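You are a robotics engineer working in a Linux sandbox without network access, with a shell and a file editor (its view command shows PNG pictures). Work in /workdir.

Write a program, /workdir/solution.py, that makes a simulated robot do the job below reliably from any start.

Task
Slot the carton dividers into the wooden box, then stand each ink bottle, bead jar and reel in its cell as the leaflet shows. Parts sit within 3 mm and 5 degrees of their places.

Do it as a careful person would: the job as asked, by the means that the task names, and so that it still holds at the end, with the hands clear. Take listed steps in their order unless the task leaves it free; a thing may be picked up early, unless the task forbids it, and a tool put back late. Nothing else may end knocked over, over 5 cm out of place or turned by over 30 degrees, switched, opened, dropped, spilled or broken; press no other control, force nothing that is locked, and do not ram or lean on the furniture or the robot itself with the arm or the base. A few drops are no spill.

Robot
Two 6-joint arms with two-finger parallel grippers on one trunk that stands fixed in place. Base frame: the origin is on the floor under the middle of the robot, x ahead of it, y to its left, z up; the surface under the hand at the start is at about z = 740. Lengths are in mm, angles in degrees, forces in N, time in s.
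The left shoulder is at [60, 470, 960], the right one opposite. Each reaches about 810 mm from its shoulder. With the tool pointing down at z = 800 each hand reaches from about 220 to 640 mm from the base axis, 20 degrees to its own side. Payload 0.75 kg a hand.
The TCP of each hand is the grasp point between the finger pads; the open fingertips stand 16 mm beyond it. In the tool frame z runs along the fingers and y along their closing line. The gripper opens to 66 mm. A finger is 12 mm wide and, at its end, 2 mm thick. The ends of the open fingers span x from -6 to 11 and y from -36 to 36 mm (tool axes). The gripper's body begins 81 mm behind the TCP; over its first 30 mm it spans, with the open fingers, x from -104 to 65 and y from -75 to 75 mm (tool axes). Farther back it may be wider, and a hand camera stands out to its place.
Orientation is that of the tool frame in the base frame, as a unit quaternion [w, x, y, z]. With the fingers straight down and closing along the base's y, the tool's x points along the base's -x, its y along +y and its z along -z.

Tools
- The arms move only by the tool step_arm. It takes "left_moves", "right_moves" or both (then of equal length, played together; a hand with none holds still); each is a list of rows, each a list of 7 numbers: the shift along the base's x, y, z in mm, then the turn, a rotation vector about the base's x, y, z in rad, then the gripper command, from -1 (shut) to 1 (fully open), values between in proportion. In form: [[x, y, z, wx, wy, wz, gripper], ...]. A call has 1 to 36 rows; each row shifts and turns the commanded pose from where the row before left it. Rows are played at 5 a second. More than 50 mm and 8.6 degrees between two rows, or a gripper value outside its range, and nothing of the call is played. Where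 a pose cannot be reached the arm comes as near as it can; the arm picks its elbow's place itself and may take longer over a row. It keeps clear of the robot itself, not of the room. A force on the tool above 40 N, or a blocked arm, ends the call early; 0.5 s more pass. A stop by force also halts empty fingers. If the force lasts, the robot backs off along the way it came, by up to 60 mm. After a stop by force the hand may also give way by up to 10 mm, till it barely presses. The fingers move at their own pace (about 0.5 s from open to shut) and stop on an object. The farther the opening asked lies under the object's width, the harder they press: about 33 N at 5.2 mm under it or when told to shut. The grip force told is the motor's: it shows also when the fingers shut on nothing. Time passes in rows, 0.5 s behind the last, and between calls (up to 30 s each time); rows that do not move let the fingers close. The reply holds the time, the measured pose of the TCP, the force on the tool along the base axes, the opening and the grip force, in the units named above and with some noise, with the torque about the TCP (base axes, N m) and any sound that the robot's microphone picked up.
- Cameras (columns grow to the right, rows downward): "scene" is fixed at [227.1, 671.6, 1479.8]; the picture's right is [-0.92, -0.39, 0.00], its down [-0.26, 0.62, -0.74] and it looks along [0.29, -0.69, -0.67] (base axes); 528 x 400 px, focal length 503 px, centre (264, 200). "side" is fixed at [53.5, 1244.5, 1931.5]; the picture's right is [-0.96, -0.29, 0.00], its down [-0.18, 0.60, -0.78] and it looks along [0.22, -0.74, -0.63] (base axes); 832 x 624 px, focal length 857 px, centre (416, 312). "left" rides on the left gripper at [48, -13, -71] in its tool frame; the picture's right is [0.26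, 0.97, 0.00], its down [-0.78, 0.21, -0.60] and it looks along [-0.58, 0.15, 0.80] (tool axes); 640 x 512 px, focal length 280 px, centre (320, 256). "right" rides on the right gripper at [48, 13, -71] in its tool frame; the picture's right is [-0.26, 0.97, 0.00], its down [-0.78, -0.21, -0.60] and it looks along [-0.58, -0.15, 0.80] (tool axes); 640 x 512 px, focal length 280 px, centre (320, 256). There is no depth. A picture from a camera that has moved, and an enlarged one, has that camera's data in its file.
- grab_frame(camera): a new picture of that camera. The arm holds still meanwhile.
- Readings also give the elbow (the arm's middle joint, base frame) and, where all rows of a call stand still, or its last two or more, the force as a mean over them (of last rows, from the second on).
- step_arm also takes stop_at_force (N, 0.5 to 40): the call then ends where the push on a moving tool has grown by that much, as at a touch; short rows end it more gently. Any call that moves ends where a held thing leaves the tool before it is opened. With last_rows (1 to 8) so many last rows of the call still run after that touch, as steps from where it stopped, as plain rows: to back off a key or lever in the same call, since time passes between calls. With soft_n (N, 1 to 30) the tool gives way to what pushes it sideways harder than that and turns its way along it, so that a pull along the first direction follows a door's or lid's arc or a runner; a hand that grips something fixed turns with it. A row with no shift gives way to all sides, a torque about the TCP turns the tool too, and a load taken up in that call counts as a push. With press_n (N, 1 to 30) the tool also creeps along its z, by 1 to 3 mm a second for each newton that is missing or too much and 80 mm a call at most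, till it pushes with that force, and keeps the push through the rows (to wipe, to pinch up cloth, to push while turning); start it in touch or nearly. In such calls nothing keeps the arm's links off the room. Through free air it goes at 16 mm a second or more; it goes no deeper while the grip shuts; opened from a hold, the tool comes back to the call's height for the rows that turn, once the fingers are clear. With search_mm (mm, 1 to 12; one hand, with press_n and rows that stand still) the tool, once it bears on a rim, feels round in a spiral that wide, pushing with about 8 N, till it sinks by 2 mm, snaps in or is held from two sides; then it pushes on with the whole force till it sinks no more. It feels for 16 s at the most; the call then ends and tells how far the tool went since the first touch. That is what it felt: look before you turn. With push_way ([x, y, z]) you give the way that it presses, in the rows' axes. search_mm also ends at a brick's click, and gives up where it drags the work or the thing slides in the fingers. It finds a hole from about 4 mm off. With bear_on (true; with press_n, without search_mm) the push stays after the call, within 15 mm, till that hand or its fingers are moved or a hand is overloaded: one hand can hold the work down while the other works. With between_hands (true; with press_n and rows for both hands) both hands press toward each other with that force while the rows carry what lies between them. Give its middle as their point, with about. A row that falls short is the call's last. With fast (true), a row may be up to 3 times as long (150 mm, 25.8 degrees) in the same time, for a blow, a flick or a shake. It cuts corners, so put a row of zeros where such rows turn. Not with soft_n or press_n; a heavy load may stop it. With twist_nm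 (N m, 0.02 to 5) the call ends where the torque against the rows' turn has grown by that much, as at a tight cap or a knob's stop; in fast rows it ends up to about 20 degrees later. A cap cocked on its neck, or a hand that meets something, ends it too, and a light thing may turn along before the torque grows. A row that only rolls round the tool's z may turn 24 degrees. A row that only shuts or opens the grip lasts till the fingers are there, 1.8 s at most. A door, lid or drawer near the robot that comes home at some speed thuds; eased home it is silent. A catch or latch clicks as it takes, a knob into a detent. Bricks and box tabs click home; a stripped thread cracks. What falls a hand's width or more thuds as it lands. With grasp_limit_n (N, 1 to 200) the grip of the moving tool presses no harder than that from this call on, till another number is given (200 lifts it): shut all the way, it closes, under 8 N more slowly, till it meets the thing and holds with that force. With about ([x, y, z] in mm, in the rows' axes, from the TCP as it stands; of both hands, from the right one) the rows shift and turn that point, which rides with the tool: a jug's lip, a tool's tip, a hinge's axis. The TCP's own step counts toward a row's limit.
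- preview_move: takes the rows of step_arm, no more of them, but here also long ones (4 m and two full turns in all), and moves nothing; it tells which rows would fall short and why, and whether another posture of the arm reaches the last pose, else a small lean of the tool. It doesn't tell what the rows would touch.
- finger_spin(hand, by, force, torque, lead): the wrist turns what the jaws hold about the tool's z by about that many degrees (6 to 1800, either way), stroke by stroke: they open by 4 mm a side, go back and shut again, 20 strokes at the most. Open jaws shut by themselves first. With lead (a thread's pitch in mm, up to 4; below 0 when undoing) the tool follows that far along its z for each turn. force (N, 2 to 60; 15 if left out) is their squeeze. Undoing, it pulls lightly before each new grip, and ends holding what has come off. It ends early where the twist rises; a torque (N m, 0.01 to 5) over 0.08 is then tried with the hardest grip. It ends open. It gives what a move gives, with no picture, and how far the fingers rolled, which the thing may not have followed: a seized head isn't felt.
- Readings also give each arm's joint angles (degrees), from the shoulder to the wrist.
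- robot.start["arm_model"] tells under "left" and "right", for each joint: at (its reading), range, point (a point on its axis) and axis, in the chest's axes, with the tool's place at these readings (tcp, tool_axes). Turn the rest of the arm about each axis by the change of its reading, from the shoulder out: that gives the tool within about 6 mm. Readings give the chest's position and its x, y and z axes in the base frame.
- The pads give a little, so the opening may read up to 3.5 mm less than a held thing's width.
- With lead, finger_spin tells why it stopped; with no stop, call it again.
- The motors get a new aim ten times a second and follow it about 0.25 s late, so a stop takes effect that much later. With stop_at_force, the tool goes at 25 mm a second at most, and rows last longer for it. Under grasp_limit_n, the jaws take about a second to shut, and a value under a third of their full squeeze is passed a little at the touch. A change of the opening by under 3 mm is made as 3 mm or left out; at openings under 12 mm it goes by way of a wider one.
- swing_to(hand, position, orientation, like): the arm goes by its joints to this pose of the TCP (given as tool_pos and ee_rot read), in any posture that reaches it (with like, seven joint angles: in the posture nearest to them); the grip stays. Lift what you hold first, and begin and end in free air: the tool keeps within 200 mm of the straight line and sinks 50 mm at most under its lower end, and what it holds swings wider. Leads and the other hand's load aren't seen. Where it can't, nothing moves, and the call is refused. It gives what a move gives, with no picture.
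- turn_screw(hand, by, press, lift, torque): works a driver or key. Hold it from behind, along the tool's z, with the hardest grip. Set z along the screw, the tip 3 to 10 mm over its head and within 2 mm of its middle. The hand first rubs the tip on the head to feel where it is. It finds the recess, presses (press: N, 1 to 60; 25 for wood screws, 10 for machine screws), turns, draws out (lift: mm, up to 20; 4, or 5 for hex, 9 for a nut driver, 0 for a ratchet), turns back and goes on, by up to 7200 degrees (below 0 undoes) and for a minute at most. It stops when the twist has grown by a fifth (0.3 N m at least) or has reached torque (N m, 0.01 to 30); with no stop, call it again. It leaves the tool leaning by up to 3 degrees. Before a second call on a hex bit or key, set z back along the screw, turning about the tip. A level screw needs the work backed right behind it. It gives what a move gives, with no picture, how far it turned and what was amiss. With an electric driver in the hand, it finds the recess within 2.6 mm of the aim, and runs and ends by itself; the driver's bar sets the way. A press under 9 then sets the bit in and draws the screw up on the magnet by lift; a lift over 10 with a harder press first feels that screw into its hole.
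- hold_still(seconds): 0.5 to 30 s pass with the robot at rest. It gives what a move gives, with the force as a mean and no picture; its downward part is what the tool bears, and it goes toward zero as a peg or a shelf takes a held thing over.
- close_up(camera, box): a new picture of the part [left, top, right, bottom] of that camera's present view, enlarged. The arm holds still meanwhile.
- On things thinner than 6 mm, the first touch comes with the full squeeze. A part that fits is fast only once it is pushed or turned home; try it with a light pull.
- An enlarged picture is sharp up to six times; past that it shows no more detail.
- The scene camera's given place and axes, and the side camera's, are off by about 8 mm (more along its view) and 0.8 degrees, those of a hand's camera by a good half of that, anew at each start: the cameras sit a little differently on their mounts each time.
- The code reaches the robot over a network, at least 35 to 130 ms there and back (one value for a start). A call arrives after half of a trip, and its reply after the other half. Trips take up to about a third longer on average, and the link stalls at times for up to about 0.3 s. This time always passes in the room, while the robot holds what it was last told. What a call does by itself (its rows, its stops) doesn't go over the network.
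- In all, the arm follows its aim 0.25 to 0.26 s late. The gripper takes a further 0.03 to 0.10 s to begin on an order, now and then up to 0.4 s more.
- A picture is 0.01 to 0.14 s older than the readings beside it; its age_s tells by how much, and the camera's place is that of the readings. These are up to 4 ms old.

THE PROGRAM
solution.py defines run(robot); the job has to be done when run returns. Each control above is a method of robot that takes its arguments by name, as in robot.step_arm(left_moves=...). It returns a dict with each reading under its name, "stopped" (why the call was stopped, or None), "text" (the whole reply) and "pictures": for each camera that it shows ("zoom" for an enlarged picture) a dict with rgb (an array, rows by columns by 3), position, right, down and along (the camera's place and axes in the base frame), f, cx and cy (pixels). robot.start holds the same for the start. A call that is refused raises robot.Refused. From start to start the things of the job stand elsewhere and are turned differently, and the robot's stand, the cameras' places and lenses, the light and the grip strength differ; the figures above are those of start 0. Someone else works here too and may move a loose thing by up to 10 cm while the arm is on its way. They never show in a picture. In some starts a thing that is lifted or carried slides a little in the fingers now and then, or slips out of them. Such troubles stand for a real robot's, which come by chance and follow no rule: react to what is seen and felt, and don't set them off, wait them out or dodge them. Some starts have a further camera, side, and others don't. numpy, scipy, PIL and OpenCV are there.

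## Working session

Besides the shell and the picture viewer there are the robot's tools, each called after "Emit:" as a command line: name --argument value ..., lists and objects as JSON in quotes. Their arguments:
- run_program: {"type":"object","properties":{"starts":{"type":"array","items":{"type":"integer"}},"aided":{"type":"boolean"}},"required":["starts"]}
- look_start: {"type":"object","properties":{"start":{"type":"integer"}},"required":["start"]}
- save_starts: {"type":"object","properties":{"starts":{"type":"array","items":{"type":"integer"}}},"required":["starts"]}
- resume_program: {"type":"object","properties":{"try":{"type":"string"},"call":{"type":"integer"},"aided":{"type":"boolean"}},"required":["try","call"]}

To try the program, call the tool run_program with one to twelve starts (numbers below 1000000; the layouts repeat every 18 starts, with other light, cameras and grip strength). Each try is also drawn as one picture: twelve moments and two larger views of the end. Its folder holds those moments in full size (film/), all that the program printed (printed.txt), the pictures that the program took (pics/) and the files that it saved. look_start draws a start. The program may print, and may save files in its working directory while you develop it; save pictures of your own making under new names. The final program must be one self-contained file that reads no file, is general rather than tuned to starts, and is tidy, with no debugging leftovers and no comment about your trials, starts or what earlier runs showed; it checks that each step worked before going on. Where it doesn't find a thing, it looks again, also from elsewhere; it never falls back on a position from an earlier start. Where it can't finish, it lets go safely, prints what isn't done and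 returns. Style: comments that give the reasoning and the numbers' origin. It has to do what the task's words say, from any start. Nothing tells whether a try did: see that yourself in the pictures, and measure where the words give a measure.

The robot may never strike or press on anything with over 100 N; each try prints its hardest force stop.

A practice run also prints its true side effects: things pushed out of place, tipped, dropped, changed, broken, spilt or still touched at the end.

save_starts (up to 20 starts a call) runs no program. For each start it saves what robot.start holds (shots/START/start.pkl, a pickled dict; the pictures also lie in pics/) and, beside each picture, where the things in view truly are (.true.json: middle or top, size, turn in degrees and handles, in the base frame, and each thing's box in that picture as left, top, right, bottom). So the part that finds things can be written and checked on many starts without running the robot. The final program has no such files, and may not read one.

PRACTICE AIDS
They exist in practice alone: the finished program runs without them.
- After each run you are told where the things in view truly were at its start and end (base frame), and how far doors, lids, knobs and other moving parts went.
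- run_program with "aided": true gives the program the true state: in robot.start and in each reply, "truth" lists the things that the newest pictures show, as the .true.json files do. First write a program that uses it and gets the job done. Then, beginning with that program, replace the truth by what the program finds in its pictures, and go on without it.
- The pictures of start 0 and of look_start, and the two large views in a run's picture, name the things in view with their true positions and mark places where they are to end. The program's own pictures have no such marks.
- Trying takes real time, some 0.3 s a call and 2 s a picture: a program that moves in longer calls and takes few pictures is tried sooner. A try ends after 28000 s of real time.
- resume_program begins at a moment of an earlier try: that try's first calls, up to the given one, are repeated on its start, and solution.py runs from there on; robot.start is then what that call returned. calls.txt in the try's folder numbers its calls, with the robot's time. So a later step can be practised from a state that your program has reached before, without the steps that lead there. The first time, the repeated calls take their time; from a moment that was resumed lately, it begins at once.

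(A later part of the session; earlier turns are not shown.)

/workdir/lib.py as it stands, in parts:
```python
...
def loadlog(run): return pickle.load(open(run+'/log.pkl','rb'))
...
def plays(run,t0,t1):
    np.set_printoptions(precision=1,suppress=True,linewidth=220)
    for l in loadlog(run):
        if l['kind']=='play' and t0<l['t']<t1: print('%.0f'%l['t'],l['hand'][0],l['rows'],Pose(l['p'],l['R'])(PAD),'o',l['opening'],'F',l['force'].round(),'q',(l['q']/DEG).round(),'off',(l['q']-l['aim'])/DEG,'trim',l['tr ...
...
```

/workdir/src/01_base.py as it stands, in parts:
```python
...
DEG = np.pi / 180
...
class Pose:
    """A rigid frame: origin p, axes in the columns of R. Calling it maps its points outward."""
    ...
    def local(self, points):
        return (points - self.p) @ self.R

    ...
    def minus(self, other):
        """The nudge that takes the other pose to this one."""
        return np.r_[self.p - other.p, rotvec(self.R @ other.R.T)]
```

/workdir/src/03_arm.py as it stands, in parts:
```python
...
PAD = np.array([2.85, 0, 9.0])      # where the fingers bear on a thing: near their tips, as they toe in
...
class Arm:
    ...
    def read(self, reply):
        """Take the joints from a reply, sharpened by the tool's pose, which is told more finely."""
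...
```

```bash
cd /workdir && ls runs/026_start225/pics | wc -l; ls runs/026_start225/pics | tail -12; tail -5 runs/026_start225/calls.txt; cat lib.py; cat src/03_arm.py
```

```text
588
768_zoom.json
768_zoom.png
769_right.json
769_right.png
772_left.json
772_left.png
773_zoom.json
773_zoom.png
776_right.json
776_right.png
777_zoom.json
777_zoom.png
722 914.3 s step_arm
723 917.8 s step_arm
724 917.8 s grab_frame
725 918.0 s close_up
726 920.9 s step_arm
import sys,glob; sys.path.insert(0,'/workdir')
from dev import *
for _f in sorted(glob.glob('/workdir/src/[0-9]*.py')): exec(compile(open(_f).read(),_f,'exec'))
OFF={0:0,1:50,2:100,3:0,4:0,5:-50,6:0,7:0,8:0,9:0,10:100,11:-50,12:0,13:100,14:50,15:0,16:-100,17:0}
def true_mat(s): return Pose([544.7,-15.25+OFF[s%18],749.])
def draw(view,pts,col=(0,255,0),im=None,k=2):
    if im is None: im=cv2.resize(view.rgb,None,fx=k,fy=k,interpolation=cv2.INTER_CUBIC)
    for u in view.px(pts):
        if np.abs(u).max()<1e4: cv2.circle(im,tuple(np.round(((u+.5)*k-.5)*16).astype(int).tolist()),12,col,-1,cv2.LINE_AA,4)
    return im
def vrect(v,*a): return rect(v.rgb,v.pose.p,v.pose.R,v.f,*(v.centre+.5),*a)
def loadlog(run): return pickle.load(open(run+'/log.pkl','rb'))
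def picfiles(run): return [f for f in sorted(glob.glob(f'{run}/pics/*.png'),key=lambda f:int(f.split('/')[-1].split('_')[0])) if '/000_' not in f]
def loadview(run,n,L=None,true=False):
    l=[l for l in (L or loadlog(run)) if l['kind']=='view' and l['n']==n][0]
    v=View(loadpic(picfiles(run)[n-1])); v.pose=Pose(*l['mount']); v.opening=l['opening']; Arm.hide_fingers(v,v)
    v.pose=Pose(*l['cam']); v.light=l['light']; v.located=l['located']; v.l=l; v.mat=Pose(*l['mat'])
    if true: T=true_mat(int(run.split('start')[-1])); v.pose=T@v.mat.inv()@v.pose; v.mat=T
    return v
def last(s): return sorted(glob.glob(f'runs/*_start{s}'))[-1]
def truth0(s):
    T={}
    for f in glob.glob(f'shots/{s%18}/pics/*.true.json')+glob.glob(f'shots/{s%18}/*.true.json'):
        j=json.load(open(f)); j=j if isinstance(j,list) else j['things']
        for t in j:
            if 'divider' not in t['name']: T[t['name'].split()[0]]=t
    B={17:(323,-245,766),1:(345,-257,766),2:(398.7,-204.4,775),3:(377,-373,766),11:(337.5,-307.4,766),13:(348,-185,756),14:(352,-298,756),16:(285,-391,766),4:(440,-237,775),6:(461,-353,775)}
    if s%18 in B: c=B[s%18]; T['black']=dict(centre=np.array(c,float),tilt=90*(c[2]==756),yaw=90)
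    return T
def allviews(run,true=True,zoom=False):
    L=loadlog(run); return [loadview(run,l['n'],L,true) for l in L if l['kind']=='view' and (zoom or not l.get('zoom'))]
def true_scene(s):
    S=Scene(true_mat(s)); T=truth0(s)
    for it in S.items:
        if it.colour in T:
            t=T[it.colour]; R=np.eye(3) if t['tilt']<30 else rot_z(t['yaw']*DEG+np.pi/2)@rot_y(np.pi/2)
            if R[2,2]<.5 and R[:,2]@((t['centre']-S.mat.p)*[1,1,0])<0: R=rot_z(np.pi)@R
            it.pose=Pose(t['centre']-R@it.middle,R)
    return S
SURV=[17,19,20,21,22,24,29,31,32,34]
class FakeRobot:
    Refused=KeyError
    def __init__(s,n): s.start=pickle.load(open(f'shots/{n%18}/start.pkl','rb'))
def full_scene(s):
    S=true_scene(s); S.box.pose=Pose([525,-15+OFF[s%18],749])
    for d,x in zip(S.dividers,(565,605,445,485,525)): d.pose=Pose([x,245+OFF[s%18],749],rot_z(-np.pi/2)); S.racks.append(Rack(d.pose))
    return S,Hands(FakeRobot(s),S).arms
def scene_of(v):
    S=Scene(v.mat)
    for t,p in zip([S.box]+S.dividers+S.items,v.l['things']): t.pose=p and Pose(*p)
    return S
def overlay(run,ns,cols=2,w=900,names=None,crop=None):
    from mont import mont
    L=loadlog(run); ims=[]
    for n in ns:
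        v=loadview(run,n,L); S=scene_of(v); im=None
        for t in S.things():
            if names is None or any(k in t.name for k in names):
                p,_,f=outline_at(t,t.pose,v); f=f&S.in_sight(t)(v,p)&v.shows(v.px(p)); im=draw(v,p[f],im=im,k=3)
        if im is None: im=draw(v,np.zeros((0,3)),k=3)
        if crop: im=np.ascontiguousarray(im[crop[1]*3:crop[3]*3,crop[0]*3:crop[2]*3])
        cv2.putText(im,'%d %s %s'%(n,v.l['hand'],v.l.get('by')),(5,40),0,1.3,(255,255,0),2); ims.append(im)
    mont('pics/m.png',ims,cols,w)
def plays(run,t0,t1):
    np.set_printoptions(precision=1,suppress=True,linewidth=220)
    for l in loadlog(run):
        if l['kind']=='play' and t0<l['t']<t1: print('%.0f'%l['t'],l['hand'][0],l['rows'],Pose(l['p'],l['R'])(PAD),'o',l['opening'],'F',l['force'].round(),'q',(l['q']/DEG).round(),'off',(l['q']-l['aim'])/DEG,'trim',l['trim'][:3]/DEG)
def job_at(run,n):
    """The job as it stood at view n, with arms re-learnt from the log."""
    L=loadlog(run); v=loadview(run,n,L); S=scene_of(v); s=int(run.split('start')[-1]); J=Job(FakeRobot(s),S)
    for l in L:
        if l['kind']=='view' and l['n']<=n:
            if not S.racks and all(l['things'][1:6]): S.racks=[Rack(Pose(*p)) for p in l['things'][1:6]]; S.box.home=Pose(*l['things'][0])
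            if l.get('by')=='grid':
                a=J.arms[l['hand']=='right']; a.mount=Pose(*l['mount']); a.q=l['q']; a.learn(Pose(*l['cam']),Arm.TRUST*20)
    return J
# ---------------------------------------------------------------- the arms

# Link lengths as in the arm model. The upper arm is cranked: 300 mm up and 59.55 mm ahead.
UPPER, CRANK, FORE, HAND = np.hypot(59.55, 300), np.arctan2(300, 59.55), 300.0, 199.74
STRAIGHT = np.pi / 2 - CRANK        # the elbow's reading when the arm is stretched
LINK_TO_TOOL = np.array([[0.0, 0, 1], [0, 1, 0], [-1, 0, 0]])
OPEN = 66.0
PAD = np.array([2.85, 0, 9.0])      # where the fingers bear on a thing: near their tips, as they toe in

# Joints in the order waist, shoulder, elbow, forearm roll, wrist, hand roll. A joint rests anywhere within
# STICKS of where its aim would put it, and lands within about SCATTER when it does move.
STICKS = np.array([0.25, 0.70, 0.40, 0.06, 0.06, 0.12]) * DEG
SCATTER = np.array([0.08, 0.13, 0.15, 0.1, 0.1, 0.1]) * DEG
SAG = np.array([0, 0.095, 0.095, 0.6, 0.5, 0]) * DEG       # how far it hangs under its aim, per N m
RANGES = np.array([[-174.5, -103, 14, -174.5, -104, -174.5], [174.5, 69.8, 177, 174.5, 125.5, 174.5]]) * DEG

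# A finger's corners: tool x, outward from half the opening, tool z. It is a wedge, and toes in by 6 degrees.
TIP_NEAR, TIP_FAR, TIP_OUTER = (7.74, -0.17, 15.4), (-2.04, -0.17, 15.4), (7.74, 2.04, 15.4)
ROOT_FAR, BACK_OUTER = (-24.05, 5.98, -45), (13.52, 15.14, -14)
FINGER_OUTLINE = along_lines([(TIP_NEAR, TIP_FAR), (TIP_FAR, ROOT_FAR), (TIP_OUTER, BACK_OUTER)], 1.25)
FINGER_HULL = np.array([TIP_NEAR, TIP_FAR, TIP_OUTER, (-2.04, 2.04, 15.4), ROOT_FAR, BACK_OUTER,
                        (-12.7, 15.1, -14), (21, 5, -45), (21, 27, -40), (-24, 27, -40),
                        (22, 6, -62), (22, 28, -62), (-24, 6, -62), (-24, 28, -62)])

# The gripper's body in the tool frame: rail, palm, the large camera housing, the hand camera.
BODY = np.array([[(-26, -50, -100), (26, 50, -62)], [(-26, -75, -104), (26, 75, -81)], [(-36, -45, -200), (36, 45, -100)],
                 [(-111, -23, -140), (-30, 23, -92)], [(36, -24, -100), (65, 24, -68)]], float)


def on_finger(points, side, opening):
    return (np.asarray(points, float) + Y * opening / 2) * [1, side, 1]


def tool_axes(heading, lean, flipped=False):
    """Fingers down, their tips swung toward the heading by lean; the camera is behind them unless flipped."""
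    return rot_z(heading) @ rot_y(-lean) @ np.diag([1.0, -1, -1] if flipped else [-1.0, 1, -1])


class Chain:
    """Kinematics of one arm."""

    def __init__(self, shoulder):
        self.shoulder = np.array(shoulder, float)

    def frames(self, q):
        """A point on each joint's axis, the axes, and the tool's pose."""
        waist = rot_z(q[0])
        elbow = self.shoulder + waist @ rot_y(q[1] - CRANK)[:, 0] * UPPER
        fore = waist @ rot_y(q[1] + q[2] - np.pi / 2) @ rot_x(q[3])
        wrist = elbow + fore[:, 0] * FORE
        R = fore @ rot_y(q[4]) @ rot_x(q[5]) @ LINK_TO_TOOL
        points = np.array([self.shoulder, self.shoulder, elbow, wrist, wrist, wrist])
        axes = np.array([Z, waist[:, 1], waist[:, 1], fore[:, 0], fore[:, 1], R[:, 2]])
        return points, axes, Pose(wrist + R[:, 2] * HAND, R)

    def forward(self, q):
        return self.frames(q)[2]

    def jacobian(self, q, point=(0, 0, 0)):
        points, axes, tool = self.frames(q)
        return np.r_[np.cross(axes, tool(point) - points).T, axes.T]

    def load(self, q):
        """Gravity's torque on each joint in N m, with rough link masses: only its course matters."""
        points, axes, tool = self.frames(q)
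        shoulder, elbow, wrist = points[1:4]
        torque = np.zeros(6)
        for kg, at, joints in ((0.8, 0.3 * shoulder + 0.7 * elbow, 2), (1.1, (elbow + wrist) / 2, 3),
                               (1.1, tool([-13, 0, -114]), 6)):
            lever = at - points[:joints]
            torque[:joints] += 9.81e-3 * kg * (lever[:, 0] * axes[:joints, 1] - lever[:, 1] * axes[:joints, 0])
        return torque

    def inverse(self, pose, near=None):
        """The joints for a pose or an array of poses, elbow up. Out of reach, the arm is all but stretched."""
        x, y, z = np.moveaxis(pose.R, -1, 0)
        w = pose.p - z * HAND - self.shoulder
        d = np.clip(norm(w), 50, UPPER + FORE - 1.5)
        waist, rise = np.arctan2(w[..., 1], w[..., 0]), np.arctan2(w[..., 2], norm(w[..., :2]))
        upper = rise + np.arccos((UPPER ** 2 + d * d - FORE ** 2) / (2 * UPPER * d))
        fore = rise - np.arccos((FORE ** 2 + d * d - UPPER ** 2) / (2 * FORE * d))
        ahead = np.stack([np.cos(fore) * np.cos(waist), np.cos(fore) * np.sin(waist), np.sin(fore)], -1)
        side = np.stack([-np.sin(waist), np.cos(waist), 0 * waist], -1)
        q = np.stack([waist, CRANK - upper, STRAIGHT + upper - fore,
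                      np.arctan2(dot(side, z), dot(np.cross(side, ahead), z)), np.arccos(np.clip(dot(ahead, z), -1, 1)),
                      np.arctan2(dot(ahead, y), -dot(ahead, x))], -1)
        return q if near is None else near + wrap(q - near)


class Arm:
    """One arm: what it reads, where it truly is, and moves that make up for its friction."""

    # Expected size of what makes the readings wrong: six joint zeros, six gives under load, the mat's place.
    ERRORS = np.r_[0.02, 0.03, 0.035, 0.04, 0.04, 0.04, 1e-6, 0.001, 0.003, 0.01, 0.01, 0.03, 25, 25, 3]
    TRUST = np.diag([1 / 0.7] * 3 + [1 / 0.003] * 3) ** 2       # with these fitted, the model is good to 0.7 mm

    def __init__(self, robot, hand):
        self.robot, self.hand, self.sign = robot, hand, (-1 if hand == "left" else 1)
        start = robot.start
        self.chain = Chain(np.add(start["chest position"], start["arm_model"][hand]["point"][1]))
        self.read(start)
        told = self.chain.forward(self.q).inv() @ View(start["pictures"][hand]).told
        self.mount = Pose([48, 12.7 * self.sign, -70.8], told.R)
        self.errors, self.samples = np.zeros(len(self.ERRORS)), []
        self.rest, self.rest_at = np.zeros(6), self.q     # what the last picture adds to the model, and where
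        self.trim = np.zeros(6)                           # learnt part of how far the joints hang off their aim
        self.aim_q, self.aim_known = self.q, False        # rows count from the aim, which no reading tells
        self.grip = OPEN
        self.held, self.width = None, 0.0                 # the thing in the fingers
        self.gripped, self.slid = Pose(), np.zeros(6)     # its pose in the tool when taken, and its shift since
        self.empty = 0.0                                  # what the opening reads when shut on nothing
        self.view, self.light = None, np.zeros(3)         # the last picture, until the arm moves on
        self.partner = None

    def read(self, reply):
        """Take the joints from a reply, sharpened by the tool's pose, which is told more finely."""
        j, s = np.radians(reply[self.hand + "_joint angles"]), self.sign
        q = np.array([s * j[0], j[1], j[3], s * j[4], j[5], s * j[6]])
        R = Rotation.from_quat(np.roll(reply[self.hand + "_ee_rot"], -1)).as_matrix()
        told = Pose(reply[self.hand + "_tool_pos"], R)
        weight = np.array([1 / 0.07] * 3 + [1 / 0.0006] * 3)
        J = self.chain.jacobian(q) * weight[:, None]
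        self.q = q + np.linalg.solve(J.T @ J + np.eye(6) / 0.0007 ** 2, J.T @ (weight * told.minus(self.chain.forward(q))))
        self.opening = reply[self.hand + "_gripper_width"]
        self.squeeze = reply[self.hand + "_finger_force"]  #DEV
        self.force = np.array(reply[self.hand + "_ft_force"], float)  #DEV

    # -- where the hand truly is

    def modelled(self, q, errors, load):
        return self.chain.forward(q + errors[:6] + errors[6:12] * load).shifted(errors[12:])

    def nearness(self, q):
        return np.exp(-(((q - self.rest_at) / [0.3, 0.5, 0.9, 0.9, 0.9, 1.2]) ** 2).sum())

    def true_pose(self, q):
        return self.modelled(q, self.errors, self.chain.load(q)).nudged(self.rest * self.nearness(q))

    @property
    def pose(self):
        return self.true_pose(self.q)

    @property
    def practised(self):
        """Four postures seen in pictures bring the model to within 3 mm or so."""
        return len(self.samples) >= 4

    def hold_after(self, slid):
        return Pose(PAD).nudged(slid) @ Pose(-PAD) @ self.gripped

    @property
    def hold(self):
        """The held thing's pose in the tool."""
        return self.hold_after(self.slid)

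    def rough_joints(self, pose):
        return self.chain.inverse(pose.shifted(-self.errors[12:])) - self.errors[:6]

    def actual_joints(self, pose):
        """The angles that the end stops go by. Near full stretch they are up to 5 degrees off the readings,
        which agree best with the pictures in the middle of the arm's reach."""
        q = self.chain.inverse(Pose(self.chain.shoulder + [400, 0, -100], tool_axes(0, 0)))
        offset = self.chain.forward(q).p - self.modelled(q, self.errors, self.chain.load(q)).p
        return self.chain.inverse(pose.shifted(offset))

    def joints(self, pose, near=None):
        """The readings at which the hand truly has this pose."""
        q = self.rough_joints(pose)
        q = q if near is None else near + wrap(q - near)
        plain = pose.nudged(-self.rest * self.nearness(q)).shifted(-self.errors[12:])
        return self.chain.inverse(plain, q) - self.errors[:6] - self.errors[6:12] * self.chain.load(q)

    def blend(self, expected, seen, info):
        return expected.nudged(np.linalg.solve(info + self.TRUST, info @ seen.minus(expected)))

    def learn(self, camera, info):
        """Take in a picture's true camera pose: refit the model at a new posture, keep the rest as local."""
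        if all(np.abs(self.q - s[0]).max() > 12 * DEG for s in self.samples) and len(self.samples) < 40:
            # The picture's and the model's errors add up. A strip of grid leaves some directions wholly open.
            sizes, directions = np.linalg.eigh(self.TRUST - self.TRUST @ np.linalg.solve(self.TRUST + info, self.TRUST))
            weight = (directions * np.sqrt(sizes.clip(0))).T
            self.samples.append((self.q, self.chain.load(self.q), camera, weight))

            def misses(e):
                return np.concatenate([e] + [w @ seen.minus(self.modelled(q, e * self.ERRORS, load) @ self.mount)
                                             for q, load, seen, w in self.samples])
            self.errors = self.ERRORS * least_squares(misses, self.errors / self.ERRORS, loss="soft_l1", f_scale=2,
                                                      max_nfev=30 if len(self.samples) < 5 else 3).x
            self.rest = np.zeros(6)
        camera = self.blend(self.pose @ self.mount, camera, info)
        self.rest = (camera @ self.mount.inv()).minus(self.modelled(self.q, self.errors, self.chain.load(self.q)))
        self.rest_at = self.q
        return camera

    def picture(self):
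        view = View(self.robot.grab_frame(camera=self.hand)["pictures"][self.hand])
        view.pose, view.opening = self.mount, self.opening
        self.hide_fingers(view)
        view.pose = self.pose @ self.mount
        return view

    def close_up(self, points, margin=14):
        """An enlarged picture around the points, from where the last whole picture was taken."""
        whole = self.view
        uv, size = whole.px(points), np.array(whole.hidden.shape[::-1])
        half = size / 2 * np.clip(((np.ptp(uv, axis=0) + 2 * margin) / size).max(), 1 / 5, 1)
        middle = np.clip((uv.min(0) + uv.max(0)) / 2, half, size - half)
        box = [int(round(v)) for v in np.r_[middle - half, middle + half]]
        view = View(self.robot.close_up(camera=self.hand, box=box)["pictures"]["zoom"])
        view.pose, view.opening = self.mount, self.opening
        self.hide_fingers(view)
        view.pose, view.light, view.located = whole.pose @ whole.told.inv() @ view.told, whole.light, whole.located
        return view

    def hide_fingers(self, view):
        for side in (-1, 1):
            view.paint(view.hidden, on_finger(FINGER_HULL, side, self.opening))
        view.hidden = cv2.dilate(view.hidden, np.ones((7, 7)), iterations=round(view.f / 280))

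    def measure_mount(self, views):
        """Where the camera sits on the hand, from the fingers' outlines at different openings."""
        told = self.mount

        def outline(x, view):
            points, ways = FINGER_OUTLINE
            sides = np.repeat([-1, 1], len(points))
            camera = start.nudged(x)
            back = told @ camera.inv()
            inner_shows = view.opening / 2 - sides * camera.p[1] > 8
            return (back(np.concatenate([on_finger(points, s, view.opening) for s in (-1, 1)])),
                    np.concatenate([on_finger(ways, s, 0) for s in (-1, 1)]) @ back.R.T,
                    inner_shows | np.tile(points[:, 0] > TIP_NEAR[0], 2))

        def contrast(shift):
            total = 0
            for view, red in zip(views, reds):
                points, ways, facing = outline(np.r_[shift, 0, 0, 0], view)
                uv, normal = image_normals(view, points[facing], ways[facing])
                step = sample(red, uv + 3 * normal) - sample(red, uv - 3 * normal)
                total += np.minimum(np.abs(step), 0.5).mean()
            return total
        start, reds = told, [blur(v.log[..., 0], 1) for v in views]
        for view in views:
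            view.pose, view.hidden = told, np.zeros_like(view.hidden)
        start = told.shifted(max(itertools.product(np.arange(-12.5, 13, 2.5), repeat=3), key=contrast))
        fit = fit_edges(outline, [3, 3, 3, 0.005, 0.005, 0.005], views, (8, 4, 2, 2))
        if fit.share > 0.6:
            self.mount = start.nudged(fit.x)
        return fit.share > 0.6

    # -- moving

    def hang(self, q):
        return SAG * self.chain.load(q) + self.trim

    def renew_aim(self):
        """Tell the robot outright to stay where it is. If it refuses, that is still the best guess of its aim."""
        self.trim = np.clip(self.trim, -0.4 * DEG, 0.4 * DEG)       # more than that was making up for a wrong aim
        self.aim_q = q = np.clip(self.q - self.hang(self.q), *RANGES)
        pose, s = self.chain.forward(q), self.sign
        with suppress(self.robot.Refused):
            reply = self.robot.swing_to(hand=self.hand, position=pose.p.tolist(),
                                        orientation=np.roll(Rotation.from_matrix(pose.R).as_quat(), 1).tolist(),
                                        like=np.degrees([s * q[0], q[1], 0, q[2], s * q[3], q[4], s * q[5]]).tolist())
            self.read(reply)
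            note("swing", self, reply=reply)  #DEV
            self.aim_known = not reply["stopped"]

    def play(self, aims, grips):
        """Send joint aims and openings, one a row. Gives what went wrong, if anything did."""
        self.view = None
        for first in range(0, len(aims), 36):
            sent = np.clip(aims[first:first + 36], *RANGES)
            poses = [self.chain.forward(q) for q in [self.aim_q, *sent]]
            rows = [[*pose.minus(before).tolist(), float(np.clip(2 * grip / OPEN - 1, -1, 1))]
                    for before, pose, grip in zip(poses, poses[1:], grips[first:])]
            reply = self.robot.step_arm(**{self.hand + "_moves": rows})
            self.aim_q, self.grip = sent[-1], grips[first + len(rows) - 1]
            self.read(reply)
            self.partner.read(reply)
            note("play", self, reply=reply, rows=len(rows))  #DEV
            if reply["stopped"] or "out of reach" in reply["text"]:     # either way, the robot has changed its aims
                self.aim_known = self.partner.aim_known = False
                self.renew_aim()
                return str(reply["stopped"] or "out of reach")
        return None

    def follow(self, path, moving=True, opening=None, touching=False):
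        """Go through these joint readings, with each aim ahead by as much as the joint sticks."""
        if not self.aim_known:
            self.renew_aim()
        begin, last, way, aims = self.q, self.q, np.zeros(6), []
        for q in path:
            way = np.where(np.abs(q - last) > 1e-5, np.sign(q - last), way) * moving
            aims += self.between(aims[-1] if aims else self.aim_q, q - self.hang(q) + way * STICKS, 48, 8.3 * DEG)
            last = q
        long_way = norm(self.chain.forward(last).p - self.chain.forward(begin).p) > 25
        rest = 2 if opening not in (None, self.grip) else int(long_way)
        stopped = self.play(aims + aims[-1:] * rest, [self.grip] * len(aims) + [opening or self.grip] * rest)
        if not stopped and not touching:
            # A joint that has slid shows where the middle of its play lies; one that stuck shows a limit.
            miss, slid = self.q - last, way * (self.q - begin) > 0.06 * DEG
            note("miss", self, miss=miss)  #DEV
            share = np.where(slid, 0.5, np.where(way != 0, 0.8, 0.3))
            self.trim = np.clip(self.trim + share * np.clip(miss, -DEG, DEG), -1.8 * DEG, 1.8 * DEG)
            if np.abs(miss).max() > 5 * DEG:        # twice what friction and lag explain
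                self.aim_known = False
                return "it did not arrive"
        return stopped

    def between(self, a, b, mm, rad):
        """Even steps in the joints from a to b, none longer for the tool than given."""
        n = int(np.abs(b - a).max() / (12 * DEG)) + 1
        while True:
            path = [a + (b - a) * t for t in np.linspace(0, 1, n + 1)]
            poses = [self.chain.forward(q) for q in path]
            steps = np.array([p.minus(o) for o, p in zip(poses, poses[1:])])
            worst = max(norm(steps[:, :3]).max() / mm, norm(steps[:, 3:]).max() / rad)
            if worst <= 1:
                return path[1:]
            n = max(n + 1, int(np.ceil(n * worst)))

    def straight(self, begin, q, end, mm):
        """Joint readings along the straight way between two true poses."""
        d, path = end.minus(begin), []
        n = int(np.ceil(max(norm(d[:3]) / mm, norm(d[3:]) / (6 * DEG), 1e-3)))
        for t in np.linspace(0, 1, n + 1)[1:]:
            q = self.joints(begin.nudged(d * t), q)
            path.append(q)
        return path

    def line(self, goal, mm=12.0, **options):
        """Straight to a true pose, by mm a row. A joint that has next to nothing to do stays stuck."""
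        path = self.straight(self.pose, self.q, goal, mm)
        return self.follow(path, np.abs(np.array(path) - self.q).max(0) > 0.6 * SCATTER, **options)

    def through(self, goals, mm):
        """Straight from goal to goal, where the tool may touch something: what it then misses is not learnt."""
        path, pose = [self.q], self.pose
        for goal in goals:
            path += self.straight(pose, path[-1], goal, mm)
            pose = goal
        return self.follow(path[1:], np.abs(np.array(path) - self.q).max(0) > 0.6 * SCATTER, touching=True)

    def miss(self, goal, point):
        """Shift of a point of the tool, and turn, that are still lacking."""
        pose = self.pose
        return np.r_[goal(point) - pose(point), rotvec(goal.R @ pose.R.T)]

    def nudge(self, goal, within, point):
        """One small correction, by those joints that serve best: a heavy one that moves adds its scatter."""
        J, miss, plans = self.chain.jacobian(self.q, point) / within[:, None], self.miss(goal, point) / within, []
        for heavy in itertools.product((0, 1), repeat=3):
            moving = np.array(heavy + (1, 1, 1))
            A = J * moving
            step = np.linalg.solve(A.T @ A + np.eye(6) / (8 * DEG) ** 2, A.T @ miss)
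            plans.append((((A @ step - miss) ** 2).sum() + ((A * SCATTER) ** 2).sum(), step))
        return self.follow([self.q + min(plans, key=lambda plan: plan[0])[1]])

    def set_grip(self, *openings):
        """Work the fingers, with the heavy joints' aims in the middle of their play, where they stay put."""
        if not self.aim_known:
            self.renew_aim()
        q = self.aim_q + (STICKS > 0.2 * DEG) * np.clip(self.q - self.hang(self.q) - self.aim_q, -2 * DEG, 2 * DEG)
        return self.play([q] * (len(openings) + 1), [openings[0], *openings])


def limits(flat, height, tilt, yaw=None):
    """Limits for settle: mm sideways and in height, degrees of tilt and of yaw."""
    return np.array([flat, flat, height, tilt * DEG, tilt * DEG, (yaw or tilt) * DEG])
```

```bash
cd /workdir && cat > exp/boxtrace.py <<'E'
from lib import *
np.set_printoptions(precision=1,suppress=True,linewidth=220)
for run in sorted(sum([glob.glob(f'runs/{p}_*') for p in sys.argv[1:]],[])):
    try: L=[l for l in loadlog(run) if l['kind']=='view' and l['things'][0]]
    except Exception as e: print(run,e); continue
    B=[Pose(*l['things'][0]) for l in L]
    home=B[min(3,len(B)-1)]
    d=np.array([b.minus(home)*[1,1,1,0,0,57.3] for b in B])[:,[0,1,5]]
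    # first view with an item in box
    def nin(l):
        b=Pose(*l['things'][0]); return sum(1 for p in l['things'][6:] if p and abs(b.local(Pose(*p).p)[0])<60 and abs(b.local(Pose(*p).p)[1])<85 and Pose(*p).p[2]<775)
    N=np.array([nin(l) for l in L]); k=np.argmax(N>0)
    jumps=[(L[i]['n'],N[i],tuple((d[i]-d[i-1]).round(1))) for i in range(k,len(L)) if np.abs((d[i]-d[i-1])*[1,1,1.5]).max()>0.7]
    print(run[5:],'at first item',d[k],'end',d[-1],'jumps',[(a,int(b),[float(x) for x in c]) for a,b,c in jumps])
E
./py exp/boxtrace.py 022 023 024
```

```text
022_start141 at first item [ 0.5  0.2 -0.1] end [ 0.7  0.3 -0.1] jumps []
022_start142 at first item [1.4 0.8 0.6] end [1.6 0.9 0.6] jumps []
022_start160 at first item [1.  0.3 0.6] end [1.1 0.6 0.6] jumps []
022_start161 at first item [-0.5  0.9  0. ] end [-0.4  1.  -0. ] jumps [(231, 9, [-0.8, -0.1, -0.1])]
022_start162 at first item [-0.8 -0.9 -0.4] end [-0.8 -0.7 -0.8] jumps []
022_start163 at first item [-0.4  0.3  0.6] end [-0.3  0.5  0.5] jumps []
022_start164 at first item [-0.4  0.6  0.1] end [-0.4  0.7  0. ] jumps []
022_start165 at first item [-0.4 -0.5 -0. ] end [-0.  -0.2 -0.2] jumps []
022_start166 at first item [ 0.4 -0.4 -0.4] end [ 0.8 -0.4 -0.4] jumps []
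022_start167 at first item [-0.1  0.1 -0. ] end [-0.1  0.3 -0.1] jumps []
022_start168 at first item [-0.  -0.   0.1] end [ 0.4  0.1 -0.2] jumps [(282, 12, [-3.8, 0.1, 0.2]), (288, 12, [3.9, -0.0, 0.0]), (297, 12, [2.5, 0.2, 0.1]), (303, 12, [-2.4, -0.4, -0.0])]
022_start169 at first item [ 0.1  0.4 -0.4] end [ 0.3  0.6 -0.4] jumps []
023_start170 at first item [0.1 0.1 0.2] end [0.  0.  0.1] jumps []
023_start171 at first item [-0.  -0.2 -0.3] end [ 0.  -0.  -0.3] jumps []
023_start172 at first item [-0.2 -0.1 -0.2] end [-0.  -0.  -0.1] jumps []
023_start173 at first item [ 0.1  0.1 -0.4] end [ 0.1  0.2 -0.6] jumps []
023_start174 at first item [ 0.6  0.8 -0. ] end [ 0.9  1.  -0.1] jumps []
023_start175 at first item [0.2 0.1 0.1] end [ 0.2 -0.   0.1] jumps []
023_start176 at first item [-0.4 -0.4 -0. ] end [-0.6 -0.2 -0.1] jumps []
023_start177 at first item [ 0.2  0.5 -0.1] end [ 0.5  0.6 -0.2] jumps []
023_start179 at first item [-1.   1.1 -1. ] end [-1.   1.3 -1. ] jumps []
023_start181 at first item [ 0.3 -0.1  0. ] end [ 0.5 -0.  -0.1] jumps []
023_start182 at first item [ 0.2 -0.3 -0.1] end [ 0.2 -0.2 -0.1] jumps []
023_start183 at first item [-0.1  0.7  0.1] end [-0.3  1.  -0. ] jumps [(309, 11, [0.8, 0.2, 0.1])]
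024_start170 at first item [-0.3  0.5  0.1] end [-0.   0.5 -0. ] jumps []
024_start173 at first item [ 0.1 -1.4 -0.5] end [ 0.3 -1.2 -0.6] jumps []
024_start184 at first item [0.2 0.1 0.3] end [0.3 0.1 0. ] jumps []
024_start186 at first item [-0.1 -1.8  0.7] end [-0.  -1.7  0.7] jumps []
024_start191 at first item [-0.5 -0.  -0.2] end [-0.3  0.1 -0.3] jumps []
024_start193 at first item [ 0.4 -0.  -0.1] end [ 0.7  0.  -0.1] jumps []
024_start194 at first item [-0.4  0.4 -0.1] end [-0.1  0.5 -0. ] jumps []
024_start197 at first item [ 0.7  0.3 -0.1] end [ 1.   0.3 -0.3] jumps [(241, 9, [0.8, 0.2, 0.1])]
024_start199 at first item [-0.5  0.4 -0.3] end [-0.2  0.6 -0.4] jumps []
024_start200 at first item [-1.1  0.2  0.1] end [-1.3  0.3  0. ] jumps []
024_start201 at first item [-0.6  0.1  0.3] end [-0.5  0.4  0.1] jumps []
024_start209 at first item [ 0.3 -0.7 -0. ] end [ 0.3 -0.7 -0. ] jumps []
```

```bash
cd /workdir && grep -n -B12 -A14 '382/295 p128   box off' runs/024_start186/printed.txt | cut -c1-200; ./py - <<'E'
from lib import *
plays('runs/024_start186',366,392)
E
grep -n 'LET_GO\b' src/*.py | head -20
```

```text
147-377/283 p120   box off [2.69 0.93 -0.15 0.0 0.0 0.07] [-2.53 -0.94 0.32 0.32 -0.37 -0.26]
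148-378/286 p122   refit box True [-0.04 -0.04 -0.0] 0.9100000262260437 124 0.92 0.92
149-378/286 p122   hold short divider 1.05 1.05 0.73 [0.96 -0.07 -0.1] [-0.17 0.02 -0.07] opening 1.2
150-378/286 p122   box off [2.66 0.89 -0.15 0.0 0.0 0.06] [-2.62 -0.89 0.28 0.38 -0.45 -0.08]
151-380/289 p124   refit box True [-0.08 -0.06 0.0] 0.9300000071525574 125 0.96 0.96
152-380/289 p124   hold short divider 1.05 1.05 0.81 [0.77 -0.07 -0.02] [-0.14 -0.01 -0.0] opening 1.2
153-380/289 p124   box off [2.58 0.83 -0.15 0.0 0.0 0.13] [-2.27 -0.76 0.98 0.91 -1.01 -0.15]
154-381/292 p126   refit box True [-1.67 0.07 -0.0] 0.9300000071525574 124 0.95 0.95
155-381/292 p126   hold short divider 1.07 1.07 0.78 [0.79 -0.08 0.03] [-0.02 -0.01 -0.17] opening 1.2
156-381/292 p126   box off [0.91 0.9 -0.15 0.0 0.0 0.49] [-0.72 -1.24 0.12 -0.05 -0.44 -0.26]
157-382/295 p128   refit box True [-0.03 0.0 -0.0] 0.9100000262260437 123 0.93 0.93
158-382/295 p128   hold short divider 1.05 1.05 0.76 [0.73 -0.16 -0.02] [-0.32 -0.15 -0.34] opening 1.2
159:382/295 p128   box off [0.88 0.9 -0.15 0.0 0.0 0.51] [-0.49 -0.65 1.31 0.27 -0.38 -0.26]
160-386/299 p130   refit box True [-0.87 -2.81 -0.01] 0.9900000095367432 320 0.98 0.98
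161-386/299 p130   seat 0.8999999761581421 112 [[-69.0 -0.07 0.3] [69.0 -0.1 0.21]]
162-386/299 p130 behind? brown reel 8.27 7.04 13.27
163-386/299 p130 yellow bottle L36f x0 h50>(0.5)
164-400/301 p131   refit yellow bottle True [0.22 0.41 -0.05] 1.0 32 1.0 1.0
165-405/306 p132   refit yellow bottle True [-0.12 -0.11 -0.05] 0.9700000286102295 36 0.95 0.95
166-406/307 p132   at grasp [0.17 -0.11 -0.89 -0.12 -0.19 0.01]
167-407/308 p132   shut 20.6 19.5 27.3
168-420/313 p134   refit box True [-0.1 0.09 -0.0] 1.0 138 1.0 1.0
169-420/313 p134   hold yellow bottle 0.93 0.93 0.5 [-0.1 0.09 0.25] [-0.31 0.14 -0.22] opening 19.5
170-423/316 p136   refit box True [-0.01 0.03 -0.01] 0.9900000095367432 183 0.96 0.96
171-423/316 p136   hold yellow bottle 0.86 0.86 0.57 [-0.11 0.21 0.08] [-0.57 -0.01 -0.42] opening 19.5
172-425/319 p138   refit box True [0.0 0.03 -0.01] 0.9900000095367432 173 0.98 0.98
173-425/319 p138   hold yellow bottle 0.84 0.84 0.67 [-0.08 0.1 -0.15] [-0.21 -0.72 -0.15] opening 19.5
368 l 8 [522.5  23.5 785.4] o 1.2 F [-8.  8.  1.] q [-49.  57.  53.  27.  53. -68.] off [-0.2  0.   2.   0.4 -0.1 -0.8] trim [ 0.1 -0.3  1. ]
370 l 5 [523.3  23.1 772. ] o 1.2 F [-6.  9.  4.] q [-49.  59.  52.  27.  52. -68.] off [-0.1  0.2  1.8  0.1 -0.1 -0.1] trim [ 0.1 -0.3  1. ]
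372 l 1 [524.4  22.1 772. ] o 1.2 F [ 3. -2.  0.] q [-49.  59.  52.  26.  51. -68.] off [ 0.3  1.   1.3  0.2  0.2 -0.3] trim [ 0.1 -0.3  1. ]
373 l 1 [524.1  22.4 771.2] o 1.2 F [-6.  8.  2.] q [-49.  59.  52.  25.  51. -67.] off [ 0.4  0.9  1.4  0.1  0.3 -0.3] trim [ 0.2 -0.3  0.9]
374 l 1 [524.3  21.5 772.4] o 1.2 F [0. 2. 0.] q [-49.  59.  52.  26.  51. -67.] off [ 0.8  0.9  1.4 -0.1 -0.1  0.2] trim [ 0.3 -0.3  0.9]
375 l 1 [524.1  21.4 771.8] o 1.2 F [-1.  2.  0.] q [-49.  59.  52.  25.  51. -67.] off [ 0.6  0.9  1.3  0.2  0.  -0.2] trim [ 0.4 -0.3  0.9]
376 l 1 [523.8  21.7 771.8] o 1.2 F [-4.  7. -0.] q [-49.  59.  52.  24.  51. -66.] off [0.7 0.9 1.2 0.2 0.3 0.1] trim [ 0.5 -0.3  0.9]
377 l 1 [523.6  20.7 772.6] o 1.2 F [ 3. -2. -1.] q [-49.  59.  52.  25.  51. -67.] off [ 1.2  0.9  1.3 -0.6 -0.2  0.5] trim [ 0.5 -0.3  0.9]
378 l 1 [523.7  20.7 772.7] o 1.2 F [ 5. -3. -0.] q [-49.  59.  52.  25.  51. -67.] off [ 0.8  0.9  1.3  0.8 -0.2 -0.5] trim [ 0.8 -0.3  0.8]
380 l 1 [523.4  20.5 772. ] o 1.2 F [ 4. -1. -0.] q [-49.  59.  52.  24.  51. -66.] off [ 1.   0.9  1.3  0.6 -0.5 -0.5] trim [ 0.8 -0.3  0.8]
381 l 1 [521.5  20.9 772.9] o 1.2 F [ 5. -4. -1.] q [-49.  59.  52.  25.  52. -67.] off [ 1.3  0.9  1.3  0.1 -0.3 -0. ] trim [ 0.8 -0.3  0.9]
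382 l 1 [521.7  20.4 771.8] o 1.2 F [ 8. -6.  0.] q [-49.  59.  52.  25.  52. -67.] off [ 1.   0.9  1.6  0.7 -0.6 -0.9] trim [ 0.9 -0.3  0.9]
384 l 4 [514.6  16.7 770.3] o 8.4 F [-0.  1. -1.] q [-50.  59.  52.  25.  52. -67.] off [ 0.4  0.9  1.4  0.  -0.1 -0.6] trim [ 0.9 -0.3  0.9]
386 l 9 [505.1  11.  834.8] o 8.1 F [-0.  0. -4.] q [-50.  53.  50.  21.  60. -62.] off [ 0.1  1.8  2.1 -0.1 -0.3 -0.5] trim [ 0.9 -0.3  0.9]
src/06_plan.py:5:LET_GO = 3.5                        # and the thing that it has let go
src/06_plan.py:232:    return (Place(part.pose, gape=LET_GO if scene.in_box(part.centre) else GAPE),
src/06_plan.py:233:            Place(scene.box.pose @ part.home, gape=LET_GO))
src/07_hands.py:293:        arm.set_grip(arm.opening, arm.opening + 3, arm.width + 2 * LET_GO)
src/08_job.py:148:            if (np.isfinite(posture_cost(arm, tool) + room_cost(scene, arm, tool, arm.width + 2 * LET_GO, thing))
```

```bash
cd /workdir && cat runs/026_start225/pics/772_left.json; grep -n 'close_up' runs/026_start225/calls.txt | head -70 | awk '{printf "%s:%s ", $1,$2}'; cat src/00_dev.py; cat dev.py
```

```text
{"position": [444.9, 86.2, 965.0], "right": [0.4594, 0.8826, -0.0996], "down": [0.5597, -0.2005, 0.8041], "along": [0.6897, -0.4252, -0.5861], "f": 279.8, "cx": 320.0, "cy": 256.0, "age_s": 0.119}55:55:85.8 73:73:112.7 76:76:115.7 81:81:119.3 84:84:121.4 88:88:123.9 92:92:126.9 95:95:128.9 98:98:130.7 101:101:132.1 105:105:136.0 122:122:162.7 125:125:165.8 131:131:170.2 134:134:172.3 137:137:174.1 141:141:178.1 156:156:210.0 178:178:249.0 181:181:251.9 186:186:255.6 189:189:257.4 192:192:259.0 196:196:262.9 210:210:288.7 213:213:291.4 217:217:294.6 220:220:296.4 224:224:298.5 228:228:301.3 231:231:303.1 234:234:304.9 238:238:308.9 254:254:337.3 257:257:339.9 262:262:343.3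 265:265:345.9 268:268:347.7 271:271:348.8 274:274:350.0 277:277:350.9 280:280:351.9 283:283:352.9 286:286:354.0 289:289:355.0 292:292:356.1 295:295:358.0 298:298:359.0 302:302:363.0 315:315:389.1 318:318:391.4 321:321:393.4 331:331:402.0 347:347:433.8 350:350:436.0 354:354:438.8 359:359:444.0 376:376:474.7 379:379:477.0 383:383:479.3 391:391:487.1 406:406:510.4 409:409:512.6 416:416:517.7 421:421:522.8 439:439:561.8 442:442:564.4 446:446:567.0 452:452:572.5 467:467:598.9 import pickle, time  #DEV
LOG = []  #DEV
CLOCK = [0.0, 0]  #DEV
def note(kind, arm=None, **k):  #DEV
    if "reply" in k:  #DEV
        r = k.pop("reply"); CLOCK[0] = r.get("t", CLOCK[0]); odd = [l for l in r["text"].split("\n") if l and not l.startswith(("left_", "right_", "chest", "t:", "left joints", "right joints", "stops so far", "hardest press"))]  #DEV
        k.update(stopped=r["stopped"], text=odd); STOPS[0] += bool(r["stopped"])  #DEV
        if odd: print("   !!", CLOCK, odd)  #DEV
        if CLOCK[0] > 2500 or STOPS[0] > 6: raise Abort()  #DEV
    if arm is not None:  #DEV
        P = arm.pose; k.update(hand=arm.hand, q=arm.q.copy(), aim=arm.aim_q.copy(), p=P.p, R=P.R, opening=arm.opening, squeeze=arm.squeeze, force=arm.force, trim=arm.trim.copy(), mount=(arm.mount.p, arm.mount.R))  #DEV
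    LOG.append(dict(kind=kind, t=CLOCK[0], call=CLOCK[1], **k))  #DEV
def say(*a):  #DEV
    import numpy as np  #DEV
    print("%.0f/%d p%d" % (CLOCK[0], CLOCK[1], NPIC[0]), *[(str(np.round(v, 2).tolist()).replace(",", "") if isinstance(v, (np.ndarray, float, np.floating)) else v) for v in a])  #DEV
NPIC = [0]; STOPS = [0]  #DEV
class Abort(Exception): pass  #DEV
class Spy:  #DEV
    def __init__(s, robot): s.r = robot; s.start = robot.start; s.Refused = robot.Refused; s.truth = None  #DEV
    def __getattr__(s, n):  #DEV
        def f(**k):  #DEV
            CLOCK[1] += 1; r = getattr(s.r, n)(**k)  #DEV
            if n in ("grab_frame", "close_up"): NPIC[0] += 1  #DEV
            s.truth = r.get("truth") or s.truth  #DEV
            return r  #DEV
        return f  #DEV
def noteview(job, arm, v, **k):  #DEV
    S = job.scene; note("view", arm, n=NPIC[0], cam=(v.pose.p, v.pose.R), light=v.light, mat=(S.mat.p, S.mat.R), located=v.located, things=[t.pose and (t.pose.p, t.pose.R) for t in [S.box] + S.dividers + S.items], held=arm.held and arm.held.name, **k)  #DEV
def hopstr(h):  #DEV
    if h is None: return "NONE"  #DEV
    t = h.grasp.tool; return "%s%d%s x%d h%d>%s(%.1f)" % (h.arm.hand[0].upper(), round(np.arccos(-t.R[2, 2]) / DEG), "E" if abs(t.R[2, 1]) > .9 else "f" if t.R[1, 1] < 0 else "", t(PAD)[0], t(PAD)[2], "" if h.last else "%d,%d%s" % (*h.end.p[:2], "" if h.end.R[2, 2] > .5 else "L"), h.cost)  #DEV
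def dump(): pickle.dump(LOG, open("log.pkl", "wb"))  #DEV
import numpy as np, pickle, json, glob, cv2, sys
from PIL import Image
from mont import mont
np.set_printoptions(suppress=True,linewidth=170,precision=2)
def loadpic(path):
    m=json.load(open(path[:-4]+'.json')); m={k:np.array(v) if isinstance(v,list) else v for k,v in m.items()}
    m['rgb']=np.array(Image.open(path).convert('RGB')); m['path']=path; return m
def picn(run,n,cam='*'): return loadpic(glob.glob(f'{run}/pics/{n:03d}_{cam}.png')[0])
def rect(rgb,C,R,f,cx,cy,z,x0,x1,y0,y1,res):
    X,Y=np.meshgrid(np.arange(x0,x1,res),np.arange(y0,y1,res),indexing='ij')
    P=(np.stack([X,Y,np.full_like(X,z)],-1)-C)@R
    w=np.maximum(P[...,2],1e-3)
    return cv2.remap(rgb,(P[...,0]/w*f+cx-.5).astype('f4'),(P[...,1]/w*f+cy-.5).astype('f4'),cv2.INTER_LINEAR)
def rectp(p,*a): return rect(p['rgb'],p['position'],np.stack([p['right'],p['down'],p['along']],1),p['f'],p['cx'],p['cy'],*a)
def show(im): Image.fromarray(im).save('/workdir/pics/m.png')
def picn(run,n,cam='*'):
    L=[l['n'] for l in pickle.load(open(run+'/log.pkl','rb')) if l['kind']=='pic']
    F=[f for f in sorted(glob.glob(f'{run}/pics/*.png'),key=lambda f:int(f.split('/')[-1].split('_')[0])) if '/000_' not in f]
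    return loadpic(F[L.index(n)])
```

```bash
cd /workdir && cat > exp/windup.py <<'E'
from lib import *
import re
np.set_printoptions(precision=1,suppress=True,linewidth=220)
for run in sorted(sum([glob.glob(f'runs/{p}_*') for p in sys.argv[1:]],[])):
    P=open(run+'/printed.txt').read().split('\n'); k=[i for i,l in enumerate(P) if 'box off' in l]
    if not k: continue
    c0,c1=[int(P[i].split()[0].split('/')[1]) for i in (k[0],k[-1])]
    L=[l for l in loadlog(run) if l['kind']=='play']
    inn=[l for l in L if c0-3<=l['call']<=c1]; h=inn[0]['hand']
    before=[l for l in L if l['call']<inn[0]['call'] and l['hand']==h][-1]
    after=[l for l in L if l['call']>c1 and l['hand']==h][:2]
    pad=lambda l:Pose(l['p'],l['R'])(PAD)
    print(run[5:],len(k),'dtrim',(after[0]['trim']-before['trim'])/DEG,'jump',(pad(after[0])-pad(inn[-1]))[:2],'rise',(pad(after[1])-pad(after[0]))[:2],'box',P[k[-1]+1].split('True')[1].split(']')[0]+']', P[k[-1]].split('box off')[1].split(']')[0]+']')
E
./py exp/windup.py 022 023 024
```

```text
022_start141 3 dtrim [-0.   0.   0.   0.4 -0.2 -0.4] jump [-1.2  0.4] rise [-2.  -0.5] box  [-0.19 0.12 -0.0]  [0.7 -0.07 -0.18 0.0 0.0 0.03]
022_start142 10 dtrim [ 0.2  0.2 -0.2  0.7  0.3 -0.4] jump [0.9 0.4] rise [2.3 0.5] box  [0.27 -0.04 0.01]  [1.17 0.73 -0.22 0.0 0.0 0.61]
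022_start160 10 dtrim [ 0.6 -0.   0.3  0.2 -0.3 -0.1] jump [ 1. -2.] rise [ 3.9 -3.7] box  [-0.18 -0.02 0.0]  [1.25 0.28 -0.22 0.0 0.0 0.59]
022_start161 10 dtrim [ 0.1  0.1  0.1  0.4  0.1 -0.4] jump [-0.1 -0.9] rise [-0.1 -0.5] box  [-0.16 0.09 -0.01]  [-0.27 0.73 -0.16 0.0 0.0 0.18]
022_start162 7 dtrim [-0.1  0.  -0.   0.  -0.3  0.5] jump [-0.3  0.3] rise [-0.1  2.2] box  [-0.5 -0.37 -0.0]  [-0.3 -0.52 -0.16 0.0 0.0 -0.16]
022_start163 10 dtrim [ 0.1 -0.  -0.2  0.2 -0.1  0.5] jump [-0.8 -0.7] rise [-1.  -0.6] box  [-0.02 0.0 -0.0]  [-0.4 0.23 -0.21 0.0 0.0 0.61]
022_start164 9 dtrim [-0.   0.   0.1  0.3 -0.4  0.4] jump [-0.7  0.1] rise [-1.6  2. ] box  [-0.19 0.29 -0.0]  [-0.23 0.35 -0.17 0.0 0.0 -0.07]
022_start165 8 dtrim [-0.3 -0.2  0.5 -0.  -0.4  0. ] jump [ 0.7 -0.1] rise [0.8 1.1] box  [0.04 -0.06 -0.0]  [-0.42 -0.34 -0.17 0.0 0.0 -0.08]
022_start166 10 dtrim [-0.1  0.1 -0.2 -0.4  0.   0.4] jump [0.3 0.6] rise [ 1.7 -0.1] box  [0.02 0.06 -0.01]  [0.51 -0.51 -0.18 0.0 0.0 -0.26]
022_start167 8 dtrim [ 0.1  0.1 -0.1  0.1 -0.1  0.2] jump [1.7 0.6] rise [-0.1 -0.5] box  [0.04 -0.09 -0.01]  [-0.03 0.1 -0.12 0.0 0.0 -0.13]
022_start168 8 dtrim [-0.2  0.   0.  -0.6  0.1  0.8] jump [ 1.3 -0.3] rise [0.4 2. ] box  [0.02 -0.01 -0.0]  [0.02 -0.12 -0.15 0.0 0.0 0.06]
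022_start169 3 dtrim [ 0.   0.  -0.1  0.2  0.1  0.4] jump [-0.4 -1.1] rise [-0.9 -1.8] box  [-0.2 0.21 -0.0]  [0.27 0.15 -0.18 0.0 0.0 -0.33]
023_start170 5 dtrim [0.  0.3 0.1 0.2 0.1 0.3] jump [ 1.  -1.4] rise [-0.  -0.6] box  [0.07 -0.02 -0.0]  [0.09 0.09 -0.18 0.0 0.0 0.15]
023_start171 2 dtrim [ 0.   0.  -0.1 -0.3  0.4 -0.1] jump [ 1.4 -1.3] rise [0.5 0.1] box  [-0.02 0.05 0.0]  [0.06 -0.26 -0.19 0.0 0.0 -0.21]
023_start172 10 dtrim [-0.1 -0.   0.1 -0.4  0.1  0.7] jump [0.6 0.6] rise [1.  1.8] box  [-0.03 0.07 -0.01]  [-0.19 -0.21 -0.17 0.0 0.0 -0.15]
023_start173 8 dtrim [ 0.   0.1  0.2 -0.3 -0.1  0.8] jump [0.5 0.8] rise [-1.   0.9] box  [0.11 0.15 -0.01]  [0.02 0.04 -0.08 0.0 0.0 -0.42]
023_start174 3 dtrim [-0.   0.  -0.   0.   0.6  0.2] jump [ 0.5 -0.4] rise [ 0.3 -0.2] box  [0.2 0.24 -0.0]  [0.48 0.42 -0.15 0.0 0.0 -0.1]
023_start176 6 dtrim [-0.1  0.  -0.  -0.3 -0.1 -0.2] jump [ 0.9 -0.6] rise [1.2 2.7] box  [0.12 0.13 -0.01]  [-0.57 -0.55 -0.1 0.0 0.0 0.05]
023_start177 4 dtrim [ 0.1  0.  -0.  -0.2  0.4  0.1] jump [ 1.3 -2. ] rise [-0.3 -1.5] box  [0.2 -0.13 -0.0]  [0.08 0.65 -0.17 0.0 0.0 0.06]
023_start179 10 dtrim [ 0.2  0.1  0.  -0.1 -0.3  0.1] jump [-0.2 -0.6] rise [-1.4  0.7] box  [-0.72 0.3 -0.01]  [-0.19 0.63 -0.18 0.0 0.0 -0.62]
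023_start181 8 dtrim [-0.1  0.   0.1 -0.2  0.4  0.7] jump [ 0.2 -0.4] rise [0.5 2.2] box  [0.05 0.08 0.0]  [0.24 -0.23 -0.15 0.0 0.0 0.04]
023_start182 8 dtrim [-0.1 -0.   0.  -0.1  0.2  0.7] jump [ 0.3 -0.2] rise [0.9 1.1] box  [0.02 -0.01 -0.0]  [0.21 -0.34 -0.19 0.0 0.0 -0.14]
024_start170 6 dtrim [ 0.   0.   0.1 -0.2 -0.4 -0.3] jump [-0.5  0.7] rise [-0.4  0.7] box  [-0.09 0.02 -0.0]  [-0.09 0.27 -0.18 0.0 0.0 0.3]
024_start173 10 dtrim [-0.2 -0.1  0.  -0.2 -0.2 -0.5] jump [-0.8 -1.7] rise [-2.2 -1. ] box  [-0.1 -0.25 -0.0]  [0.28 -1.1 -0.15 0.0 0.0 -0.58]
024_start184 10 dtrim [-0.1  0.  -0.1 -0.6  0.3  0.9] jump [0.7 0.2] rise [1.1 1.1] box  [0.79 -0.16 -0.0]  [-0.53 0.19 -0.14 0.0 0.0 0.08]
024_start186 10 dtrim [ 0.8 -0.  -0.1  0.7 -0.4 -0.4] jump [-7.1 -3.7] rise [-9.5 -5.7] box  [-0.87 -2.81 -0.01]  [0.88 0.9 -0.15 0.0 0.0 0.51]
024_start191 10 dtrim [-0.   0.2 -0.1 -0.1 -0.   0.2] jump [-0.1 -0.1] rise [-0.9  1.4] box  [0.0 -0.15 -0.0]  [-0.34 0.06 -0.19 0.0 0.0 -0.21]
024_start193 9 dtrim [-0.   0.  -0.1  0.7  0.1  0.1] jump [-1.2  0. ] rise [-1.7 -0.5] box  [-0.02 0.12 0.0]  [0.49 -0.15 -0.17 0.0 0.0 -0.22]
024_start197 2 dtrim [ 0.   0.  -0.1  0.   0.6 -0.1] jump [ 0.2 -1.2] rise [-0.2 -0.9] box  [0.03 -0.0 -0.0]  [0.69 0.2 -0.13 0.0 0.0 -0.01]
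024_start199 4 dtrim [-0.   0.  -0.   0.1  0.4  0.3] jump [ 0.9 -1. ] rise [ 2.6 -2. ] box  [-0.17 0.06 -0.0]  [-0.27 0.26 -0.2 0.0 0.0 -0.27]
024_start200 7 dtrim [-0.2 -0.   0.1 -0.3  0.   0.3] jump [-0.3  0.5] rise [0.9 0.9] box  [-0.15 0.5 0.01]  [-0.89 -0.17 -0.15 0.0 0.0 -0.03]
024_start201 10 dtrim [-0.4 -0.   0.2 -0.4  0.1  0.2] jump [1.4 0.4] rise [0.9 1.1] box  [-0.21 -0.14 -0.0]  [-0.51 0.28 -0.16 0.0 0.0 0.28]
024_start209 9 dtrim [-0.1  0.1 -0.1 -0.3 -0.2  1.1] jump [-0.1  0.1] rise [0.1 1.1] box  [0.42 -0.26 0.0]  [0.04 -0.42 -0.21 0.0 0.0 -0.22]
```

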